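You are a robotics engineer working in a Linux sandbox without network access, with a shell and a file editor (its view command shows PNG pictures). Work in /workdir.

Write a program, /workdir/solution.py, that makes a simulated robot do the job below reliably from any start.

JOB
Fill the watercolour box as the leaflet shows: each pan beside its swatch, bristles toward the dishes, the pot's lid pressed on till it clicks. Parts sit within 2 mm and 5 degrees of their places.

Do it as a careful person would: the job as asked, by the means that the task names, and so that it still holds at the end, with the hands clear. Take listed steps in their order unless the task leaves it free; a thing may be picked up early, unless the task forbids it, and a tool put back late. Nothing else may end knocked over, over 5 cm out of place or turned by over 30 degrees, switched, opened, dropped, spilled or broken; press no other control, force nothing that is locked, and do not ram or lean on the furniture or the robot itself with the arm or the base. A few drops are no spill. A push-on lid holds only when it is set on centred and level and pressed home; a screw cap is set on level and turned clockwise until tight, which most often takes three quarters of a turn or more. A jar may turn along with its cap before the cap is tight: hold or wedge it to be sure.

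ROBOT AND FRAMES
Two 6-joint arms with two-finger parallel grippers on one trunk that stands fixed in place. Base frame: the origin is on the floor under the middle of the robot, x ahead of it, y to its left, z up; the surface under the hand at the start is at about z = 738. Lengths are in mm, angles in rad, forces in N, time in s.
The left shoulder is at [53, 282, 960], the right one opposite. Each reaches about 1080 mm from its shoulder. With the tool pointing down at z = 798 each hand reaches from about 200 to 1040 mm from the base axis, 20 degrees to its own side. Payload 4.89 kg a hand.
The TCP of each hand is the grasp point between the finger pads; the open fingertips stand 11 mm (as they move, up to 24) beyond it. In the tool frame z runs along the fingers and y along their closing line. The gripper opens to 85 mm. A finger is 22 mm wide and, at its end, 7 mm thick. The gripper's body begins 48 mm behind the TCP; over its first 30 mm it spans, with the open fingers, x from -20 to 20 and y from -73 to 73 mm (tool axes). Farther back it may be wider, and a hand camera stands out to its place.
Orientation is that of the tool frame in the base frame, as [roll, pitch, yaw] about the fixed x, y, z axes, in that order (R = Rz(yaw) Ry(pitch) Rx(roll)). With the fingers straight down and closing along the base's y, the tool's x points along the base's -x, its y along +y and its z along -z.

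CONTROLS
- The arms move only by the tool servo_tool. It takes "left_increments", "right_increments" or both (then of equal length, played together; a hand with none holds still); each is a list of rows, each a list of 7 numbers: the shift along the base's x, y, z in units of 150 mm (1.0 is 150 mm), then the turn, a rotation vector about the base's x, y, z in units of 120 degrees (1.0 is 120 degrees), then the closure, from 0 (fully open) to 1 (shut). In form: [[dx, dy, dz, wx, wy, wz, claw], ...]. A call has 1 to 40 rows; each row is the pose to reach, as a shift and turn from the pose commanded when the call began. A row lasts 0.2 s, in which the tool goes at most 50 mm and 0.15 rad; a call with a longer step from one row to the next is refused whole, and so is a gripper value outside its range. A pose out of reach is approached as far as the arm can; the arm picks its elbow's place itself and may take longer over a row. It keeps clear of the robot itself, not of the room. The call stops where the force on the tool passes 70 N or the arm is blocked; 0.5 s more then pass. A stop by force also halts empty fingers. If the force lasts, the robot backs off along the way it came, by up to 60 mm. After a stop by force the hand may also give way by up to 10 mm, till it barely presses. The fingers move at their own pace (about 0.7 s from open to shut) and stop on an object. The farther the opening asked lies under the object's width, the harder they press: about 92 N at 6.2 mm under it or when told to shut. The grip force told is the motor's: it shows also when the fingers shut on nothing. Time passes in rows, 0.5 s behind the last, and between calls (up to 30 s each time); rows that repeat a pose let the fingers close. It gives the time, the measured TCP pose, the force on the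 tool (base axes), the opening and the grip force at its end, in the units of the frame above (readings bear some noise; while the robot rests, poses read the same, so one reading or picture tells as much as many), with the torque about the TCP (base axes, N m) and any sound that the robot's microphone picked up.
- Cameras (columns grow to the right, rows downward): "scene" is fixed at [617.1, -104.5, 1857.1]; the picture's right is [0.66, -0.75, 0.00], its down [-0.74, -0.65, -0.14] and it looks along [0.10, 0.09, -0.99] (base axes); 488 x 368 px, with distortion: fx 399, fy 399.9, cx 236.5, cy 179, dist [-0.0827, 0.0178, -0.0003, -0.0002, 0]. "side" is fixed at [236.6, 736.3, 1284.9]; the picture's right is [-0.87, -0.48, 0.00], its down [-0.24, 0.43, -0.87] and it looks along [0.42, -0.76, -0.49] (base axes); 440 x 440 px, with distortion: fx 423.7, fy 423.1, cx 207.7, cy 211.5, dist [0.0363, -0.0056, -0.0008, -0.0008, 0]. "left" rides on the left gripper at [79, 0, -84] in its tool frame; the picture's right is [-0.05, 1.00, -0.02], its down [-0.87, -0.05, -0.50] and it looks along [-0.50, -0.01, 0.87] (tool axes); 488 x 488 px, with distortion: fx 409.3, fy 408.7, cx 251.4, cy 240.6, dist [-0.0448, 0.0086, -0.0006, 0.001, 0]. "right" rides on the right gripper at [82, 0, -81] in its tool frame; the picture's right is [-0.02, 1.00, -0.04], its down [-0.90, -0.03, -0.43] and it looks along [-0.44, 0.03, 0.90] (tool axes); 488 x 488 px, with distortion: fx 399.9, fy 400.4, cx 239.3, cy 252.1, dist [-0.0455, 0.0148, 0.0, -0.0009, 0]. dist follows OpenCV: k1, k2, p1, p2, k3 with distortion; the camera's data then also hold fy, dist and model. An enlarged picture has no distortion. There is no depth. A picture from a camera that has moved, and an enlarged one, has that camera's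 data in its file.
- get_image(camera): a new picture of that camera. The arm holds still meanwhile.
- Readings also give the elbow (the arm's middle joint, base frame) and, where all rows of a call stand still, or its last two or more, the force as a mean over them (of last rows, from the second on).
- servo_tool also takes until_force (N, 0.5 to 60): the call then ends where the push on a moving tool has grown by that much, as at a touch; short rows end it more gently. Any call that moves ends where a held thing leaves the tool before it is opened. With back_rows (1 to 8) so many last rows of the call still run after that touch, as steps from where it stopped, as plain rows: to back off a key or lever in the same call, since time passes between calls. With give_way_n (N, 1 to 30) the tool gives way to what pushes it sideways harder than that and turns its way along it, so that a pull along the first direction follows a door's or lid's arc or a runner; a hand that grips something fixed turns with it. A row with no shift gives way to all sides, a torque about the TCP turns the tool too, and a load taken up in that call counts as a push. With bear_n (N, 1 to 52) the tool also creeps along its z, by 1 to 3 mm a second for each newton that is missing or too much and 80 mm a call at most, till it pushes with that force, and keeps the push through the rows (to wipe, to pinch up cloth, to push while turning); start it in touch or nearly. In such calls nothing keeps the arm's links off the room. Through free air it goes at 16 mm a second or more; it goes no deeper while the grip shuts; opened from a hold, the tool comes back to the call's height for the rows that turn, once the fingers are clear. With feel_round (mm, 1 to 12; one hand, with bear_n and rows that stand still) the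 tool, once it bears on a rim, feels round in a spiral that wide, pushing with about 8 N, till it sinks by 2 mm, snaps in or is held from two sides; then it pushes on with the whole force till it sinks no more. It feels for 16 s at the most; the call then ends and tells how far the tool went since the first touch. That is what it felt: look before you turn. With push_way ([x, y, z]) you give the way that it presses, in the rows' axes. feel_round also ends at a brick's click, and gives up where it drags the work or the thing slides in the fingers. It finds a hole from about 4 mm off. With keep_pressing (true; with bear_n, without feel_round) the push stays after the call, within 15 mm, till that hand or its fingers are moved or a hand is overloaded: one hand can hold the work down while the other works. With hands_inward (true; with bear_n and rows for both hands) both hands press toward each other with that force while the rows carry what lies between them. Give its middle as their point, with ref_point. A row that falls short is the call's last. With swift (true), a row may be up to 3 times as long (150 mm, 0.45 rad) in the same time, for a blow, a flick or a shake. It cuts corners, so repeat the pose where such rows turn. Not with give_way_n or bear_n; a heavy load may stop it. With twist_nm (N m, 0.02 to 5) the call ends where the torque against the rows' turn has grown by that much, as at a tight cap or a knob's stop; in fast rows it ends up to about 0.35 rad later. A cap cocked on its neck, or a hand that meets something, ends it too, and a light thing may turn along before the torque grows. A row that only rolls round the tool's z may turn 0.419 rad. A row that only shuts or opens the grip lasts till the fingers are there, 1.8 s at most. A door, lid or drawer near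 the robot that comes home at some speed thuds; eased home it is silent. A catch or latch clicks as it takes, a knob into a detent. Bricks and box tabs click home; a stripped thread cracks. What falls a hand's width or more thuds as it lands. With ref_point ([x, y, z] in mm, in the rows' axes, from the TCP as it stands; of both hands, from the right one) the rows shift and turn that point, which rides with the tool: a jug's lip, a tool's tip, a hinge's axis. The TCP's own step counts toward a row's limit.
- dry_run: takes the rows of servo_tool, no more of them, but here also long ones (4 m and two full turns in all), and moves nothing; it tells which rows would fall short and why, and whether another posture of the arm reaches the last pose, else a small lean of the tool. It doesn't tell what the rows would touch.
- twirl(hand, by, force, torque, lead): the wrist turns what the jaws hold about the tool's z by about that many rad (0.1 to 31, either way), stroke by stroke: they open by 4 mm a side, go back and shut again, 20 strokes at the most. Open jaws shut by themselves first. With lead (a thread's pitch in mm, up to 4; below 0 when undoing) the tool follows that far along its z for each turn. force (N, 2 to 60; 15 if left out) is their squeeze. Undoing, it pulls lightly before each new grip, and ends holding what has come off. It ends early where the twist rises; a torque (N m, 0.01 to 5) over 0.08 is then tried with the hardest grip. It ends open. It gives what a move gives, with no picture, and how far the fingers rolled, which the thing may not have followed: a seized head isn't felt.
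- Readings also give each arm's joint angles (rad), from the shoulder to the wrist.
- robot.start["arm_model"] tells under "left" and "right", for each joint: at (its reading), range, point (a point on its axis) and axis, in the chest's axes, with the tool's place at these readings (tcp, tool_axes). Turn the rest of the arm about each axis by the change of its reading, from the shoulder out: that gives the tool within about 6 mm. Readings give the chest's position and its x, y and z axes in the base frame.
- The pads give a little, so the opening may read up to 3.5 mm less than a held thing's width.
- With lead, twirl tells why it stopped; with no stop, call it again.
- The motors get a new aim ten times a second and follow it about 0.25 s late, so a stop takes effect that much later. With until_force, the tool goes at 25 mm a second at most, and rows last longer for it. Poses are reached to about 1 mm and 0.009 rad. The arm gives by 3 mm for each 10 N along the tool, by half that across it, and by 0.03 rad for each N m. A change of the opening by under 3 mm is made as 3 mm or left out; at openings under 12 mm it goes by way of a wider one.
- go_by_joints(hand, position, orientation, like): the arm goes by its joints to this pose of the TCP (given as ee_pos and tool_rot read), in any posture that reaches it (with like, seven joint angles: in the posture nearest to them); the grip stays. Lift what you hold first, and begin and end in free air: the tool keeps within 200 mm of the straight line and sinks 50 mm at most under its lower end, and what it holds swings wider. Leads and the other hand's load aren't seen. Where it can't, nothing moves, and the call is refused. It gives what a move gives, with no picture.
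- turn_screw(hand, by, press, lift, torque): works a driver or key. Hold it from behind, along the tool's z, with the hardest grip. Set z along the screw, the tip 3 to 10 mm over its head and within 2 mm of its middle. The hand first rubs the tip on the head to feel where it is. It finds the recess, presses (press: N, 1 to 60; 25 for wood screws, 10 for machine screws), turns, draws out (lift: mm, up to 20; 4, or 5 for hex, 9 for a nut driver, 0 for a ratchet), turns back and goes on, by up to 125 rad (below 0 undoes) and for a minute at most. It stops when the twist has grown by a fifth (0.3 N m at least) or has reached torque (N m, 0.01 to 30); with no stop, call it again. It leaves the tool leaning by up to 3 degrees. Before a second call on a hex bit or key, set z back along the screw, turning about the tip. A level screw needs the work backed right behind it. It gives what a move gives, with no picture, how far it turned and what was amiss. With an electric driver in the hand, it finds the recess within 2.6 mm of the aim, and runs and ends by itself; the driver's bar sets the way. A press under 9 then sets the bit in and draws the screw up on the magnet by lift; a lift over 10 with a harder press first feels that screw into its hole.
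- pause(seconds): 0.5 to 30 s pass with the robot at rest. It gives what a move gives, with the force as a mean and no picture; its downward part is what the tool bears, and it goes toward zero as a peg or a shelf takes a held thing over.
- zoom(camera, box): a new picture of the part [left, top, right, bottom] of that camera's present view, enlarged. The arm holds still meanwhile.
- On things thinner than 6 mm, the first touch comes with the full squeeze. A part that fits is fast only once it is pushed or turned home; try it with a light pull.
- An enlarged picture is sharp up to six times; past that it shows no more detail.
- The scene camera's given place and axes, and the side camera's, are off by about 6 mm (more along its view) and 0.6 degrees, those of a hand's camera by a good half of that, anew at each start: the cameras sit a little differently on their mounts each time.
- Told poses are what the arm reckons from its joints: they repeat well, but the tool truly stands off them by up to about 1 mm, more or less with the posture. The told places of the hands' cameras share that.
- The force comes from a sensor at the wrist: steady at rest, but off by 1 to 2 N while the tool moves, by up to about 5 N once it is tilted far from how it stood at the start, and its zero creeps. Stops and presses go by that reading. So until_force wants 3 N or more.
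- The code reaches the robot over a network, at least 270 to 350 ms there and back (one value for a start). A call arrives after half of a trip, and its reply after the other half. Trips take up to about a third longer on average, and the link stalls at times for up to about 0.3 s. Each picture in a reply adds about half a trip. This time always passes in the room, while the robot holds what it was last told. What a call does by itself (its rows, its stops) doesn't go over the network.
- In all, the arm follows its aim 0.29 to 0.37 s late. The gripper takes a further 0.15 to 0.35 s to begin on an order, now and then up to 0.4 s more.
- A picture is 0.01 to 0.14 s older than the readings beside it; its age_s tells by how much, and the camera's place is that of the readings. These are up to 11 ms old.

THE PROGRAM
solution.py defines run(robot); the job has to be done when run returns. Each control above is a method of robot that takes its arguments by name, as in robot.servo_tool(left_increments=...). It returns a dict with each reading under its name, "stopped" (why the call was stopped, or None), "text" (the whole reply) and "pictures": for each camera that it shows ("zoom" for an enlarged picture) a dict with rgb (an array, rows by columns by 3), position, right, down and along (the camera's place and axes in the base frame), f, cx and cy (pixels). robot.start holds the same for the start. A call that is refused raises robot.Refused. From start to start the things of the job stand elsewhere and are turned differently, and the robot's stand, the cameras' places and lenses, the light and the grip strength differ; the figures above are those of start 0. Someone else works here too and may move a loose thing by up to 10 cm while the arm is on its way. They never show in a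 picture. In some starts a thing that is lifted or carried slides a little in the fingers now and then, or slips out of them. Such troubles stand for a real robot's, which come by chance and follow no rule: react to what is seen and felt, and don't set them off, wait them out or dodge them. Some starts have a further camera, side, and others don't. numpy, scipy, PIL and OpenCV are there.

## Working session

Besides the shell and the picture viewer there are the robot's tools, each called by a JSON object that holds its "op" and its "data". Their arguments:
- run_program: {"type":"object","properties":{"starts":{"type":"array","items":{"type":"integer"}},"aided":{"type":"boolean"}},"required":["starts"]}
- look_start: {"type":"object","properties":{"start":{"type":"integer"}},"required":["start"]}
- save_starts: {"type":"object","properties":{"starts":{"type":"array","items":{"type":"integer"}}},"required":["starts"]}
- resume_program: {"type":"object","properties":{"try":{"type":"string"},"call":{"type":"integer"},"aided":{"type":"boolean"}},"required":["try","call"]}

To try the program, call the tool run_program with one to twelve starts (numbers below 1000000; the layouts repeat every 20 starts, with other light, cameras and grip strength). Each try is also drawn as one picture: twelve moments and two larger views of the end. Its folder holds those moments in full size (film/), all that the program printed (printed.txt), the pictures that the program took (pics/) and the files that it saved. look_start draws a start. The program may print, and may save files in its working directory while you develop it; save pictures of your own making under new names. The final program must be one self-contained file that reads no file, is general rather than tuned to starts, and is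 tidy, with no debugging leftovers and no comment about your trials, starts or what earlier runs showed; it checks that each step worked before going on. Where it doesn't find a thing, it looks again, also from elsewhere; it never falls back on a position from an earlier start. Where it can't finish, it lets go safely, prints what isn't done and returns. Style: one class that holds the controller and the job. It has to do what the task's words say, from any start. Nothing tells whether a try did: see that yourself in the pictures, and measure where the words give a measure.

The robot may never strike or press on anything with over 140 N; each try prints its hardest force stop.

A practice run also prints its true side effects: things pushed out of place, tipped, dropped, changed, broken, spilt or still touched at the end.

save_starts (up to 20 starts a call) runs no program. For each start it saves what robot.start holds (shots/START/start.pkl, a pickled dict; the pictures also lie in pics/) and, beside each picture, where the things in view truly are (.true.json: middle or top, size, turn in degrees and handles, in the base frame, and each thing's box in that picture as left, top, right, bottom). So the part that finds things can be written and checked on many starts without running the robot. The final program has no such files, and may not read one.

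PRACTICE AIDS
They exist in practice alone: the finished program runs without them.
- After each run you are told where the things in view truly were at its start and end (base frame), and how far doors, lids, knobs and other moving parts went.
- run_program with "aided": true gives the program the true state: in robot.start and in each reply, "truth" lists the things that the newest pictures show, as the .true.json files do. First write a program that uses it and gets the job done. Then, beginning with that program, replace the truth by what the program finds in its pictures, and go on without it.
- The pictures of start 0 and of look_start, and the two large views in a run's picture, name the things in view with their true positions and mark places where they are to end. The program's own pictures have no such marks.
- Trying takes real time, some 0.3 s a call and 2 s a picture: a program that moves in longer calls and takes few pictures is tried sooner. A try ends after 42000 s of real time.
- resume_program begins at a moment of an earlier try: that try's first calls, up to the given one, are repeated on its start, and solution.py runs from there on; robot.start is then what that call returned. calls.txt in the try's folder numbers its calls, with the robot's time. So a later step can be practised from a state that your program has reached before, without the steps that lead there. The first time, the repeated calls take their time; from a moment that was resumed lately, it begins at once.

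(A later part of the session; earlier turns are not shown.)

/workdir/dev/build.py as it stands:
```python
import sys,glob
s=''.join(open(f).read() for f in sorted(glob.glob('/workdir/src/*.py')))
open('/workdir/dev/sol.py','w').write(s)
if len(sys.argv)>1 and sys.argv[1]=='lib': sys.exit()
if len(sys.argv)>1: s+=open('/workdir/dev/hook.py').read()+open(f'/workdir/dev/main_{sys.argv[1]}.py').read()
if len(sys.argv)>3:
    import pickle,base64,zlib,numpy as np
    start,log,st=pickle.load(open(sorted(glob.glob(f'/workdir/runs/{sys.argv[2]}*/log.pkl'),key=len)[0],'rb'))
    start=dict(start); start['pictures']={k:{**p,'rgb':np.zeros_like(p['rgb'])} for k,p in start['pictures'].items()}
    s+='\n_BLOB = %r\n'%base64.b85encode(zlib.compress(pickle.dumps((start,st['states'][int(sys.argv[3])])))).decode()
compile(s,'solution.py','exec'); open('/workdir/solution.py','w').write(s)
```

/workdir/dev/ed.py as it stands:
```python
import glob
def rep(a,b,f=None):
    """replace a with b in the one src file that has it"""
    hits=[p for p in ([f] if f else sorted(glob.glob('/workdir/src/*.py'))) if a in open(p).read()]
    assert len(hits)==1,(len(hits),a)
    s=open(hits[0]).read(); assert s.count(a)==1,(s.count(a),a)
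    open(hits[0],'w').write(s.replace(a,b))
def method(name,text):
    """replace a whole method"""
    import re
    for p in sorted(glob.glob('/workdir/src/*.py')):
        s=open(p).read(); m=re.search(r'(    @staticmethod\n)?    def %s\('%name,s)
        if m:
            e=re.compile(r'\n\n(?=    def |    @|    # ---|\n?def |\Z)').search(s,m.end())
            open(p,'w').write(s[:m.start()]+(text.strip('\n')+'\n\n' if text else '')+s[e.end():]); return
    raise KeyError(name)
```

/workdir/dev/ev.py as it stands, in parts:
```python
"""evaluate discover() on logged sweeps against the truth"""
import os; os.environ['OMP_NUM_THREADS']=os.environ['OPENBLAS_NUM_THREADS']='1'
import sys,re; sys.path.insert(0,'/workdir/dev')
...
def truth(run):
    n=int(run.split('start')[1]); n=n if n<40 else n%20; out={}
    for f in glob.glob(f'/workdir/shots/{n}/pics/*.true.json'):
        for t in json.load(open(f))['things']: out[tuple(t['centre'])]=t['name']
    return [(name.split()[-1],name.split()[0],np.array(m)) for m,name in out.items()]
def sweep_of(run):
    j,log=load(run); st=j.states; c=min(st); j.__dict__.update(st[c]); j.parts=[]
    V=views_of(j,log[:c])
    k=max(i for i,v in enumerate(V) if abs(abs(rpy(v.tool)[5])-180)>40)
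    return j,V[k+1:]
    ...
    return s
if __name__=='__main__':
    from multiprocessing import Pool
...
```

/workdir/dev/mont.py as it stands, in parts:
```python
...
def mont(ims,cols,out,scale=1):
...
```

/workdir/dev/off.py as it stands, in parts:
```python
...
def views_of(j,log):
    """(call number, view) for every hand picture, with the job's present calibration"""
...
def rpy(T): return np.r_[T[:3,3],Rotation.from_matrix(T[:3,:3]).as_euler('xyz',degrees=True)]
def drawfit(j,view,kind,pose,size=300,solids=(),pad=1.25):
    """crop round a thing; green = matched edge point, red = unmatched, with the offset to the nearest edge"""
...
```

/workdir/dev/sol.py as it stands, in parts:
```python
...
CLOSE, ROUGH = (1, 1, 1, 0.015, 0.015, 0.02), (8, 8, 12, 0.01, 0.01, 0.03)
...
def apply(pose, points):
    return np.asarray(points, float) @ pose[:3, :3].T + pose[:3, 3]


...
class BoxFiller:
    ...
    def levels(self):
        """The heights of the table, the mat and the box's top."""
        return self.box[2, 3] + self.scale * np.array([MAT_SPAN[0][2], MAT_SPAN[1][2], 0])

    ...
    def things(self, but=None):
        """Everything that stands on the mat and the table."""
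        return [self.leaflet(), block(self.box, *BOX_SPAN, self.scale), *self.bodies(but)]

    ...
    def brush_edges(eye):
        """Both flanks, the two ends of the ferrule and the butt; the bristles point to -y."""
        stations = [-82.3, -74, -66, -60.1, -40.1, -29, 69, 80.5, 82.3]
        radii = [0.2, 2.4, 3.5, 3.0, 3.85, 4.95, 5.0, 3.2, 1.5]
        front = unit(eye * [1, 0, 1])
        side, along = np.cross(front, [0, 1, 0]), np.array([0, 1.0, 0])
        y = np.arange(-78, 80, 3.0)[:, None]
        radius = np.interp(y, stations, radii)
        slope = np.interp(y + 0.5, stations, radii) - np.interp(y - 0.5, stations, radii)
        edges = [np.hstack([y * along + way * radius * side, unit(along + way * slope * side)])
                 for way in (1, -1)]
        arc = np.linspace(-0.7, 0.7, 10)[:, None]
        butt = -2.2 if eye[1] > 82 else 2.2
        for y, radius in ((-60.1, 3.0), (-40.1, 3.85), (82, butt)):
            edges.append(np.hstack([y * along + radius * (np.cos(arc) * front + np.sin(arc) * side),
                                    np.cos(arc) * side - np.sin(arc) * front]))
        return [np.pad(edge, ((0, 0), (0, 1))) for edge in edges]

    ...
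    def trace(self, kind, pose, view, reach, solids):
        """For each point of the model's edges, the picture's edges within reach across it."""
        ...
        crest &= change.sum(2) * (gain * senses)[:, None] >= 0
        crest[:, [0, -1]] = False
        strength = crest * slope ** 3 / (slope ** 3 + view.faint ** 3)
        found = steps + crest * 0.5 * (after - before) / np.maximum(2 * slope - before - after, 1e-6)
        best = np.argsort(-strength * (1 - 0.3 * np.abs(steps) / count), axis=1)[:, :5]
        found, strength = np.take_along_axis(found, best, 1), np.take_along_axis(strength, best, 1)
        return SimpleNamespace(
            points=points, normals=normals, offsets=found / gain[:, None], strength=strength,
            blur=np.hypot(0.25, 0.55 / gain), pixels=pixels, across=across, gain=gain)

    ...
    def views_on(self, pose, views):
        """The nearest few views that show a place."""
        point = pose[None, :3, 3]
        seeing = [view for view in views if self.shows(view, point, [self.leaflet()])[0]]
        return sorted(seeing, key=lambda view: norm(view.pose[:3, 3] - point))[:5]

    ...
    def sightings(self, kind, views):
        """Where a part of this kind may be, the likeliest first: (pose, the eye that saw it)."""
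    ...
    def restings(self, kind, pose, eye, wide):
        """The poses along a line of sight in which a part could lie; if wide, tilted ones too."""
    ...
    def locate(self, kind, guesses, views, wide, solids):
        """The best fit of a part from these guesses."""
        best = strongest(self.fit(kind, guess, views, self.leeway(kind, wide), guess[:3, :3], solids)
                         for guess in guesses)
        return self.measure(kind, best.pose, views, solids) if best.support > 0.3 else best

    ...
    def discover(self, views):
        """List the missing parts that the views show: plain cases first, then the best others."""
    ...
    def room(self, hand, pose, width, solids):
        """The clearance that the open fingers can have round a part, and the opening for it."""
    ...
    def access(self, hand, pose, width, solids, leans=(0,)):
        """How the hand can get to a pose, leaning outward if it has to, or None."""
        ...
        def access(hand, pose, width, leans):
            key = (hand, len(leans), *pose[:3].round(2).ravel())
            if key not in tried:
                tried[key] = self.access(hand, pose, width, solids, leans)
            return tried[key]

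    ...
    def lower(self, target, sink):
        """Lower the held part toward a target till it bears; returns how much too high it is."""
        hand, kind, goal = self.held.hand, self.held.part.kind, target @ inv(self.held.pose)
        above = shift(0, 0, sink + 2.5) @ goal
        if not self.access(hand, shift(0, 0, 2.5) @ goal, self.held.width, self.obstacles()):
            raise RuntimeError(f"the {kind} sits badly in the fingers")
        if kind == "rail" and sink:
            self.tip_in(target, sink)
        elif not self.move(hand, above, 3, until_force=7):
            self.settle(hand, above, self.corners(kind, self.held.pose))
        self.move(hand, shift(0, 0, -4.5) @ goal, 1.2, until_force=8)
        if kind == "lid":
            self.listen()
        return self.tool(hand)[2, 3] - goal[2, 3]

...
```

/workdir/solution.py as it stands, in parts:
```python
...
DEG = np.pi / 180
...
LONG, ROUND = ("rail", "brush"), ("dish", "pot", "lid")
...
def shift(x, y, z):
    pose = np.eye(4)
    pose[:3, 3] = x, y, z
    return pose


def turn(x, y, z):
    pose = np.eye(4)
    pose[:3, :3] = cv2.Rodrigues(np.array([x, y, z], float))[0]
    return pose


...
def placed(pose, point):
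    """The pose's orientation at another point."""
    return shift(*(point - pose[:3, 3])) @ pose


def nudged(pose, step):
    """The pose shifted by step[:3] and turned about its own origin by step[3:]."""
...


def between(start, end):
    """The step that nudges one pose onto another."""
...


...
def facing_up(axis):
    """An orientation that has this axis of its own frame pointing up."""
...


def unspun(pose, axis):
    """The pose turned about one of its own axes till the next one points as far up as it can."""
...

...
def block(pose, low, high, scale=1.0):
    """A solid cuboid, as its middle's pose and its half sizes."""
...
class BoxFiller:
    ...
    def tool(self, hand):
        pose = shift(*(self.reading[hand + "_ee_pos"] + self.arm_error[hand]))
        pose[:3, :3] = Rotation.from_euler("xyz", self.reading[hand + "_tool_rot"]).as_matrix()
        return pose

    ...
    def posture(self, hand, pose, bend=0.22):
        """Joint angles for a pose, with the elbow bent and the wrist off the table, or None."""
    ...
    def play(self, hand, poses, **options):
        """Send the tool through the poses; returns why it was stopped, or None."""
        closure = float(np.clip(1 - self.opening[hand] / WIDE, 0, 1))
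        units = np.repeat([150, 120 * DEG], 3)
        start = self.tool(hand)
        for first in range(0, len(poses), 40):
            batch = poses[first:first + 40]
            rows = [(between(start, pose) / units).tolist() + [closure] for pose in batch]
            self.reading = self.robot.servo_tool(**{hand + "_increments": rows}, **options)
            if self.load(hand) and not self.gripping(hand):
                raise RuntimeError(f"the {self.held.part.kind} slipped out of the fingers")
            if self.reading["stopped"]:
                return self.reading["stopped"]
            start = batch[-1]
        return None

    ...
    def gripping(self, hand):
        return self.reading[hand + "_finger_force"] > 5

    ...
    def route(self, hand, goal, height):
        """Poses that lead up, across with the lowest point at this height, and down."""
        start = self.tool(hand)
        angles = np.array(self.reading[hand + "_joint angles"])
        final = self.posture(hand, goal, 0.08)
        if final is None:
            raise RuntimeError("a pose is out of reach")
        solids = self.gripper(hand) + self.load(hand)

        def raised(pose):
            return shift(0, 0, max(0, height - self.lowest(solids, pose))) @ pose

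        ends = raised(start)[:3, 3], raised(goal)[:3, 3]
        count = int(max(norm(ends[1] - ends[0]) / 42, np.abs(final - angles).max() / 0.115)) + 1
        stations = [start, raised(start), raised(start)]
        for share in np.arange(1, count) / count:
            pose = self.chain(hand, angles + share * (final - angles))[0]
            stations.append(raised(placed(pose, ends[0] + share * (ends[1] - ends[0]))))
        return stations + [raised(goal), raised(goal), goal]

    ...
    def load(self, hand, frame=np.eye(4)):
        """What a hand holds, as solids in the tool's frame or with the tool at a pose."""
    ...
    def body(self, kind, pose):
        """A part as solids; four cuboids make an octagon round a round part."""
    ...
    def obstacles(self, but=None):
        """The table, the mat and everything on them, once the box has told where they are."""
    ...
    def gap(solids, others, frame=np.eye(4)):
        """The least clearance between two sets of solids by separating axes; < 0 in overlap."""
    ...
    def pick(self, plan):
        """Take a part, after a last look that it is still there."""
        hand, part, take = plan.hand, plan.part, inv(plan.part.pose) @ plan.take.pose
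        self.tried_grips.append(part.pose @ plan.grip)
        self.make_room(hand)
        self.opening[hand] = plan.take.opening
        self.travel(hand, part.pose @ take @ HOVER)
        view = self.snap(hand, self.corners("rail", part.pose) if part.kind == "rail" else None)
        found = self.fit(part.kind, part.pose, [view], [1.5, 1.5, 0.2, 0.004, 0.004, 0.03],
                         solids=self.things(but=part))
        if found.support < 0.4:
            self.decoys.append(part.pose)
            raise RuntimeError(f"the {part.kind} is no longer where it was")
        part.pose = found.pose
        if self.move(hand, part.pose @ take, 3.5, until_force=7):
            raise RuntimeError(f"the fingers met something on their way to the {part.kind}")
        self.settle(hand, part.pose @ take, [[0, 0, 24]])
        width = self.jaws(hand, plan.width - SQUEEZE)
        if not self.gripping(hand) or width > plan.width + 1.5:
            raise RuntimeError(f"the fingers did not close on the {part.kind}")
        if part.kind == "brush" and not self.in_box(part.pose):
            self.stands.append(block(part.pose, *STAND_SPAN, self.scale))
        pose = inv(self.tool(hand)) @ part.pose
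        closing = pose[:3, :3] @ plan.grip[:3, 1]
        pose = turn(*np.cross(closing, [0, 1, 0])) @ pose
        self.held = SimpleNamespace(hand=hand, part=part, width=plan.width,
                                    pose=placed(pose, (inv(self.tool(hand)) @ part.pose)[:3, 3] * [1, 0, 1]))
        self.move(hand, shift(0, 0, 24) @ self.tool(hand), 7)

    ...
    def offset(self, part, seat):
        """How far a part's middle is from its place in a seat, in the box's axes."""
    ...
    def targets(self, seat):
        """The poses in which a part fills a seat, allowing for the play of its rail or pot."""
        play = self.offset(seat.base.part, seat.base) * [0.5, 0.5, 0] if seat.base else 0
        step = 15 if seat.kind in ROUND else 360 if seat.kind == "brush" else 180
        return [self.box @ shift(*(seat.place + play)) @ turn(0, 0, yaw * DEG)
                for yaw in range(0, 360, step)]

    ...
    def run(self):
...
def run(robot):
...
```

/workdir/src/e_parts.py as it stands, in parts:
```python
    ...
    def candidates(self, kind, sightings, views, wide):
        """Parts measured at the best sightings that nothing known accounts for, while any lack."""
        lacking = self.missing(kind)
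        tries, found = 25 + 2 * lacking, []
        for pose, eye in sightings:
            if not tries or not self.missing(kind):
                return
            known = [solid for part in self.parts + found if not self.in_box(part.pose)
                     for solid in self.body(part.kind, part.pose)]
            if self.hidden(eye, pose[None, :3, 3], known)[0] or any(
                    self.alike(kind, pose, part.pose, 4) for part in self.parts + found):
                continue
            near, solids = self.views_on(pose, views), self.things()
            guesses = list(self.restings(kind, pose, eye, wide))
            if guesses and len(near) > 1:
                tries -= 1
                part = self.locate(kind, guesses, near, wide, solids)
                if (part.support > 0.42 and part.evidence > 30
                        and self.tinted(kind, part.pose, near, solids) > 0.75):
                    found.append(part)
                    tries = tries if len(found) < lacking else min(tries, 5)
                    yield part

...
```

```bash
cd /workdir && python - <<'E'
import sys; sys.path.insert(0,'dev')
from ed import *
rep('''        play = self.offset(seat.base.part, seat.base) * [0.5, 0.5, 0] if seat.base else 0
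''','''        base = seat.base and seat.base.part
        play = self.offset(base, seat.base) * [0.5, 0.5, 0] if base else 0
''')
E
cat > dev/mock.py <<'E'
"""logic-only smoke test of solution.py (dev build): kinematic robot, perception stubbed by a fake truth. usage: mock.py run..."""
import os; os.environ['OMP_NUM_THREADS']=os.environ['OPENBLAS_NUM_THREADS']='1'
import sys,pickle,glob,copy,time; sys.path.insert(0,'/workdir'); import numpy as np, solution as S
from solution import *
class Mock:
    class Refused(Exception): pass
    def __init__(s,start): s.start=start; s.r={k:v for k,v in start.items() if k!='pictures'}; s.j=None; s.h=None; s.rng=np.random.default_rng(1)
    def servo_tool(s,**k):
        j=s.j; hand='left' if 'left_increments' in k else 'right'; rows=np.array(k[hand+'_increments']); r=s.r=dict(s.r); r['heard']=None
        T0=j.tool(hand); P=[T0]+[nudged(T0,x[:6]*np.repeat([150,120*DEG],3)) for x in rows]
        for a,b in zip(P,P[1:]):
            d=between(a,b)
            if norm(d[:3])>50 or norm(d[3:])>.15 or len(rows)>40: raise s.Refused('long row')
        T=P[-1]; r['stopped']=None; w=85*(1-rows[-1,6])
        if s.h and k.get('until_force')==8 and sys._getframe(4).f_code.co_name in('lower','g') and len(rows)>2 and 'tip_in' not in [sys._getframe(i).f_code.co_name for i in range(7)]: T=shift(0,0,4.5)@T; r['stopped']='touch'
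        if k.get('until_force',0)>30: r['heard']='snap'
        if s.h: s.h[0].pose=T@s.h[1]
        if s.h and w>s.h[2]:
            if len(rows)>2:
                p=s.h[0]; L=turn(0,0,s.rng.uniform(0,6))@(facing_up(np.eye(3)[s.rng.integers(3)]*s.rng.choice([-1,1])) if p.kind not in LONG else np.eye(4)); L=unspun(L,2) if p.kind in ROUND else L
                p.pose=placed(L,p.pose[:3,3]+[0,0,20])
                while j.gap(j.body(p.kind,p.pose),j.obstacles())>0.3: p.pose=shift(0,0,-.3)@p.pose
            s.h=None
        elif not s.h and len(rows)==2 and w<r[hand+'_width']:
            for p in s.truth:
                if j.gap(j.body(p.kind,p.pose),[block(T,(-2,-2,5),(2,2,24))])<0: s.h=(p,inv(T)@p.pose,w+5)
        r[hand+'_ee_pos']=T[:3,3]-j.arm_error[hand]; r[hand+'_tool_rot']=Rotation.from_matrix(T[:3,:3]).as_euler('xyz')
        a=j.posture(hand,T,0); r[hand+'_joint angles']=r[hand+'_joint angles'] if a is None else a
        r[hand+'_width']=s.h[2] if s.h else w; r[hand+'_finger_force']=30*bool(s.h); r['t']+=.2*len(rows)+.8
        return r
    def get_image(s,camera,**k): return {'pictures':{}}
def one(run):
    start,log,st=pickle.load(open(f'/workdir/runs/{run}/log.pkl','rb')); del log
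    st=st['states'][min(k for k in st['states'] if k>0)]; m=Mock(start); main=S._main
    def pre(j):
        m.j=j; m.truth=copy.deepcopy(st['parts']); seats=st['seats']
        def calibrate(): j.__dict__.update({k:v for k,v in st.items() if k not in('parts','seats')}); return []
        def fit(kind,guess,views,spread,*a,**k):
            p=j.box if kind=='box' else next((p.pose for p in m.truth if p.kind==kind and norm(p.pose[:3,3]-guess[:3,3])<7),None)
            return SimpleNamespace(kind=kind,pose=guess if p is None else p,paint=None,count=100,support=.1 if p is None else .8,evidence=0 if p is None else 50)
        def snap(hand,pts=None):
            v=copy.copy(j.lens[hand]); v.pose=j.tool(hand)@j.mount[hand]@j.mount_error[hand]; v.fingers=[]; return v
        j.calibrate=calibrate; j.fit=fit; j.snap=snap; j.tinted=lambda *a:1
        j.swatch_colour=lambda x,y,v:min((s for s in seats.values() if s.kind=='pan'),key=lambda s:norm(s.place[:2]-[x,y])).colour
        j.paint=lambda pose,*a:min(m.truth,key=lambda p:norm(p.pose[:3,3]-pose[:3,3])).paint
        j.sightings=lambda kind,V:[(p.pose,p.pose[:3,3]+[0,0,300]) for p in m.truth if p.kind==kind]
        main(j)
    S._main=pre; os.makedirs('/tmp/mock/'+run,exist_ok=True); os.chdir('/tmp/mock/'+run); S._print(run,end=' '); S.run(m); S._main=main; sys.stdout.flush()
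if __name__=='__main__':
    from multiprocessing import Pool
    Pool(2).map(one,sys.argv[1:],1)
E
python dev/build.py drop && timeout 570 python dev/mock.py 015_start{1,2,3,4,9,14,16,34}
```

```text
015_start2 #478 t=1188 PRINT The box is filled. cpu 9 calls 478 t 1187.800000000002
015_start3 #608 t=1514 PRINT The box is filled. cpu 22 calls 608 t 1513.8000000000047
015_start1 #680 t=1718 PRINT The box is filled. cpu 26 calls 680 t 1717.8000000000027
015_start9 #669 t=1421 PRINT Not done: near brush, far pan 4, far pan 1, far pan 2, far pan 3, far pa cpu 34 calls 669 t 1420.7999999999922
015_start4 #636 t=1574 PRINT The box is filled. cpu 41 calls 636 t 1574.0000000000032
015_start14 #618 t=1576 PRINT The box is filled. cpu 56 calls 618 t 1576.0000000000011
015_start34 #605 t=1524 PRINT The box is filled. cpu 72 calls 605 t 1524.200000000002
015_start16 #189 t=459 PRINT Not done: far pan 4, far pan 1, far pan 2, far pan 3, far pan 5, far pan  cpu 163 calls 189 t 459.3999999999997/workdir/solution.py:1584: UserWarning: Gimbal lock detected. Setting third angle to zero since it is not possible to uniquely determine all angles.
  if after: after(r, *a, **k)
/workdir/solution.py:1584: UserWarning: Gimbal lock detected. Setting third angle to zero since it is not possible to uniquely determine all angles.
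  if after: after(r, *a, **k)
```

```bash
cd /workdir && for n in 9 16; do grep -E 'DROP|FAIL|pick [lr]|inspect|discover' /tmp/mock/015_start$n/trace.txt | grep -v 'fit ' | sed 's/  */ /g' | cut -c1-170 | tail -n +3 | tail -7; echo; done
```

```text
#434 t=933 discover [] missing {'brush': 1}
#473 t=1013 discover [] missing {'brush': 1}
#512 t=1095 discover [] missing {'brush': 1}
#551 t=1174 discover [] missing {'brush': 1}
#590 t=1255 discover [] missing {'brush': 1}
#629 t=1337 discover [] missing {'brush': 1}
#668 t=1417 discover [] missing {'brush': 1}

#178 t=432 FAIL advance there is no way to take hold of the pan
#181 t=439 inspect True pan [668.4 -12.3 747.4 -0. -0. -1.6] [0.48 0.34 0.23]
#181 t=439 FAIL advance there is no way to take hold of the pan
#184 t=446 inspect True pan [668.4 -12.3 747.4 -0. -0. -1.6] [0.48 0.34 0.23]
#184 t=446 FAIL advance there is no way to take hold of the pan
#187 t=453 inspect True pan [668.4 -12.3 747.4 -0. -0. -1.6] [0.48 0.34 0.23]
#187 t=453 FAIL advance there is no way to take hold of the pan
```

```bash
cd /workdir && for n in 9 16; do grep -E 'DROP|FAIL|pick [lr]|inspect|discover|strike' /tmp/mock/015_start$n/trace.txt | grep -v 'fit ' | sed 's/  */ /g' | cut -c1-150 | awk -v n=$n '(n==9 && /missing {.brush/)||(n==16 && /no way/){print; exit}{print}' | tail -8; echo; done
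```

```text
#45 t=101 pick left rail cost 2.0 w 39.1 open 48.1 [ 720.3 205.9 786.2 -179.8 -0.2 -96. ] -> [712.1 -33.7 798.1 180. 0. 85.3]
#60 t=138 inspect True rail [711.5 -40.5 775.9 -0. 0. -4.7] None
#63 t=147 inspect True rail [846.2 195.5 762.5 5.5 3.8 46.9] None
#63 t=147 pick left rail cost 1.3 w 39.1 open 48.1 [ 843.8 199.8 785.2 -176.1 -5.5 136.6] -> [620.5 -26.2 798.1 180. 0. 85.3]
#67 DROP near rail
#68 t=159 FAIL advance the rail slipped out of the fingers
#69 t=161 strike rail [619.9 -33. 851.8 0. 0. -4.7]
#74 t=173 discover [('rail', 620, -33, 781, 0, 0, 176, 0.8)] missing {'brush': 1}

#124 t=296 inspect True brush [749.1 313.3 765.9 0.3 0. -1.7] None
#124 t=296 pick left brush cost 5.2 w 9.4 open 18.4 [750.1 345. 785.9 180. -0.3 88.3] -> [781.4 114. 803.5 180. 0. 88.4]
#136 t=326 inspect True brush [780.5 82.2 783.7 -0. 0. -1.6] None
#139 t=336 inspect True pan [ 774.6 -305.7 760.4 1.1 -0.2 10.5] [0.48 0.34 0.23]
#139 t=336 pick right pan cost 0.1 w 18.7 open 27.7 [ 774.6 -306.2 785.1 178.9 0.2 -169.5] -> [835.3 67.6 804.7 180. 0. 178.4]
#144 t=347 FAIL advance the pan sits badly in the fingers
#151 t=367 inspect True pan [668.4 -12.3 747.4 -0. -0. -1.6] [0.48 0.34 0.23]
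#151 t=367 FAIL advance there is no way to take hold of the pan
```

```bash
cd /workdir && python - <<'E'
import sys; sys.path.insert(0,'dev')
from ed import *
rep('''        if not self.access(hand, shift(0, 0, 2.5) @ goal, self.held.width, self.obstacles()):
''','''        if self.room(hand, shift(0, 0, 2.5) @ goal, self.held.width, self.obstacles())[0] < -0.5:
''')
E
for r in runs/015_*; do echo $r $(grep -o "missing {.*" $r/trace.txt); done; grep -o "('brush[^)]*)" runs/015_start9/trace.txt /tmp/mock/015_start9/trace.txt | head
```

```text
runs/015_start1 missing {}
runs/015_start14 missing {}
runs/015_start16 missing {}
runs/015_start2 missing {}
runs/015_start3 missing {}
runs/015_start34 missing {}
runs/015_start4 missing {}
runs/015_start9 missing {'brush': 1}
runs/015_start9/trace.txt:('brush', 635, 206, 770, 2, 0, 175, 0.45)
/tmp/mock/015_start9/trace.txt:('brush', 635, 206, 770, 2, 0, 175, 0.8)
/tmp/mock/015_start9/trace.txt:('brush', 692, 49, 795, 0, 0, -33, 0.8)
```

```bash
cd /workdir && cat > /tmp/e12.py <<'E'
import sys; sys.path.insert(0,'/workdir/dev')
from ev import *
j,V=sweep_of('015_start9'); j.parts=[p for p in j.states[121]['parts'] if p.kind!='brush']
old=[p for p in pickle.load(open('/tmp/parts_014_start9.pkl','rb'))[1] if p.kind=='brush']; print([rpy(p.pose).round(1) for p in old])
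S=j.sightings('brush',V); ims=[]
for pose,eye in S:
    near=j.views_on(pose,V); G=list(j.restings('brush',pose,eye,False)); 
    if G: r=j.locate('brush',G,near,False,j.things()); print(rpy(pose).round(),len(G),rpy(r.pose).round(1),round(r.support,2),round(r.evidence))
for p in old:
    near=j.views_on(p.pose,V); r=j.locate('brush',[p.pose],near,False,j.things()); print(rpy(r.pose).round(1),r.support,r.evidence)
    ims+=[drawfit(j,v,'brush',r.pose,400,pad=1.15)[130:270] for v in near[:3]]
mont(ims,3,'v/a.png')
E
sed -i 's/c=min(st); j.__dict__/c=min(abs(k) for k in st); j.__dict__/' dev/ev.py; python /tmp/e12.py
```

```text
[array([635.4, 205.7, 769.1,   1.3,   0. , 175. ]), array([658.6, 203.8, 768.9,   1.2,   0. , 175. ])]
[657. 207. 763.   0.   0. 175.] 4 [658.4 203.5 770.2   0.8   0.  175.5] 0.39 27
[636. 209. 763.   0.   0. 176.] 4 [635.3 206.2 770.4   1.9   0.  175.2] 0.44 54
[636. 163. 763.   0.   0.  -5.] 4 [635.2 206.3 769.9   1.9   0.  175.2] 0.48 79
[663. 207. 763.   0.   0. 176.] 4 [658.4 203.5 770.2   0.8   0.  175.6] 0.39 27
[642. 209. 763.   0.   0. 177.] 4 [635.3 206.1 770.4   1.9   0.  175.2] 0.45 54
[663. 201. 763.   0.   0. 178.] 4 [665.3 201.5 757.8   0.    0.  175.5] 0.41 38
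[635.3 206.3 770.3   1.9   0.  175.2] 0.4699923098087311 75.59516906738281
[658.4 203.6 770.3   0.9   0.  175.5] 0.3977823257446289 29.481691360473633
```

View /workdir/v/a.png

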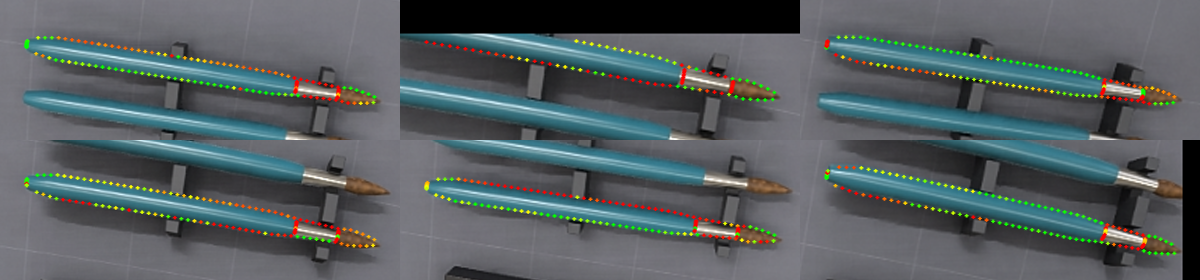

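```bash
cd /workdir && cat > /tmp/e13.py <<'E'
import sys; sys.path.insert(0,'/workdir/dev')
from ev import *
def prof(j,pose,near):
    R=[]
    for v in near:
        tr=j.trace('brush',pose,v,1.5,j.things())
        if not tr: continue
        vot=tr.strength*np.exp(-.5*(tr.offsets/1.2)**2); o=tr.offsets[np.arange(len(vot)),vot.argmax(1)]
        L=apply(inv(pose),tr.points)/j.scale; N=tr.normals@pose[:3,:3]; arc=abs(N[:,1])>.6
        out=np.where(arc,o/N[:,1],o*np.sign((N*L*[1,0,1]).sum(1))); out[vot.max(1)<.15]=np.nan
        R+=list(zip(L[:,1],arc,out,vot.max(1)))
    R=np.array(R); s=''
    for a,b,arc in((-80,-61,0),(-60,-41,0),(-40,-29,0),(-29,20,0),(20,69,0),(69,82,0),(-61,-59,1),(-41,-39,1),(81,83,1)):
        m=(R[:,0]>=a)&(R[:,0]<=b)&(R[:,1]==arc); s+=' %5.2f/%d'%(np.nanmean(R[m,2]),10*R[m,3].mean())
    return s
for run in ('015_start9','015_start1','015_start3','015_start14','015_start16','014_start11'):
    j,V=sweep_of(run); P=[p for p in j.states[min(k for k in j.states if k>0 and j.states[k]['parts'])]['parts'] if p.kind=='brush'][:1]
    for p in P: print(run[9:].ljust(3),'%.3f %.2f'%(j.scale,p.support),prof(j,p.pose,j.views_on(p.pose,V)))
for run in ('014_start1','014_start3','014_start11','014_start16','014_start2'):
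    j,log=load(run); l=[x for x in open(f'runs/{run}/trace.txt') if 'inspect True brush' in x][0]; c=int(l.split()[0][1:]); a=np.array(l.split('[')[1].split(']')[0].split(),float)
    T=shift(*a[:3]); T[:3,:3]=Rotation.from_euler('xyz',a[3:],degrees=True).as_matrix(); j.parts=[]; V=views_of(j,log[c-5:c])[-2:]; r=j.fit('brush',T,V,CLOSE)
    print('z',run[9:].ljust(3),'%.3f %.2f'%(j.scale,r.support),prof(j,r.pose,V))
E
python /tmp/e13.py 2>/dev/null
```

```text
9   0.977 0.45   0.01/8 -0.68/5 -0.37/8 -0.33/8 -0.27/8 -0.10/8  0.39/2  0.80/1 -0.33/8
1   0.966 0.54   0.08/9 -0.65/6  0.05/9 -0.12/8 -0.01/9  0.08/8 -0.54/2 -0.13/2  0.07/9
3   0.983 0.47  -0.00/8 -1.30/3 -0.48/6 -0.40/7 -0.44/8 -0.02/9 -0.48/2 -0.02/1  0.05/8
14  0.937 0.48   0.10/9 -0.77/5 -0.47/6 -0.38/7 -0.32/7  0.05/9 -0.18/1  0.26/1 -0.06/8
16  0.936 0.65   0.07/9 -0.72/7  0.05/9 -0.15/9 -0.08/9 -0.08/8  0.04/5  0.18/2 -0.03/8
11  0.997 0.54  -0.28/7 -0.81/4 -0.34/7 -0.39/7 -0.40/8 -0.07/9 -0.22/2 -0.09/1 -0.71/8
z 1   0.966 0.74   0.06/9 -0.21/7  0.06/9 -0.02/9 -0.07/9  0.10/9 -0.01/6  0.28/3 -0.08/9
z 3   0.985 0.72   0.13/9 -0.63/7 -0.05/9 -0.16/9 -0.18/9  0.05/9 -0.11/4  0.06/4  0.06/9
z 11  0.997 0.65   0.11/9 -0.45/8 -0.07/9 -0.25/9 -0.36/9  0.02/9 -0.08/4  0.10/3  0.05/9
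```

```bash
cd /workdir && python - <<'E'
import sys; sys.path.insert(0,'dev')
from ed import *
rep('''        stations = [-82.3, -74, -66, -60.1, -40.1, -29, 69, 80.5, 82.3]
        radii = [0.2, 2.4, 3.5, 3.0, 3.85, 4.95, 5.0, 3.2, 1.5]
''','''        stations = [-82.3, -74, -66, -60, -42, -39, -29, 69, 80.5, 82.3]
        radii = [0.2, 2.4, 3.55, 2.55, 3.2, 3.8, 4.75, 4.8, 3.2, 1.5]
''')
rep("blur=np.hypot(0.25, 0.55 / gain), pixels=pixels, across=across, gain=gain)","""pixels=pixels, across=across, gain=gain,
            blur=np.hypot(0.35 if kind == "brush" else 0.25, 0.55 / gain))""")
E
cat > /tmp/e14.py <<'E'
import sys; sys.path.insert(0,'/workdir/dev')
from ev import *
def one(run):
    j,V=sweep_of(run); j.parts=[p for p in j.states[min(k for k in j.states if k>0 and j.states[k]['parts'])]['parts'] if p.kind!='brush']
    m=j.missing; j.missing=lambda k:m(k)*(k=='brush'); j.discover(V)
    return run[1:].replace('_start',':')+' '+' '.join('%.2f/z%.1f/%.1f/%d'%(p.support,p.pose[2,3]-j.levels()[1],rpy(p.pose)[3],rpy(inv(j.mat)@p.pose)[5]%360) for p in j.parts if p.kind=='brush')
from multiprocessing import Pool
print('; '.join(Pool(2).map(one,[r[5:] for r in sorted(glob.glob('runs/01[45]_*'))],1)))
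E
python /tmp/e14.py
```

```text
14:1 0.54/z11.6/1.6/179 0.53/z11.7/1.3/179; 14:11 0.61/z14.7/1.0/180 0.52/z14.4/1.2/180; 14:14 0.52/z12.2/1.4/180 0.54/z12.4/1.5/180; 14:15 0.55/z12.1/1.1/180 0.51/z11.9/1.5/179; 14:16 0.65/z12.7/0.1/359 0.66/z12.2/1.7/179; 14:2 0.62/z12.0/1.7/180 0.56/z12.3/1.5/179; 14:3 0.57/z13.4/1.5/180 0.55/z13.4/1.8/179; 14:34 0.67/z11.2/1.2/179 0.60/z11.4/1.2/179; 14:4 0.69/z13.0/1.1/180 0.66/z13.2/1.4/179; 14:9 0.61/z13.2/1.5/180 0.58/z13.4/1.2/180; 15:1 0.58/z12.5/1.5/179 0.57/z12.6/1.5/179; 15:14 0.55/z12.8/1.4/180 0.50/z12.8/1.5/180; 15:16 0.68/z12.2/1.6/179 0.63/z12.5/0.2/359; 15:2 0.61/z13.0/1.2/180 0.57/z13.0/1.5/179; 15:3 0.58/z12.7/1.4/179 0.57/z12.9/1.1/179; 15:34 0.62/z12.5/0.9/180 0.53/z12.1/1.0/180; 15:4 0.68/z13.0/1.6/179 0.68/z13.1/1.2/180; 15:9 0.50/z14.2/1.7/179 0.47/z14.2/1.1/180
```

```bash
cd /workdir && sed -i 's/part.support > 0.42 and part.evidence > 30/part.support > 0.4 and part.evidence > 30/' src/e_parts.py && python dev/build.py drop && timeout 570 python dev/mock.py 015_start{2,16} 2>/dev/null
```

```text
015_start2 #478 t=1188 PRINT The box is filled. cpu 9 calls 478 t 1187.800000000002
015_start16 #558 t=1382 PRINT The box is filled. cpu 14 calls 558 t 1382.4000000000015
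```

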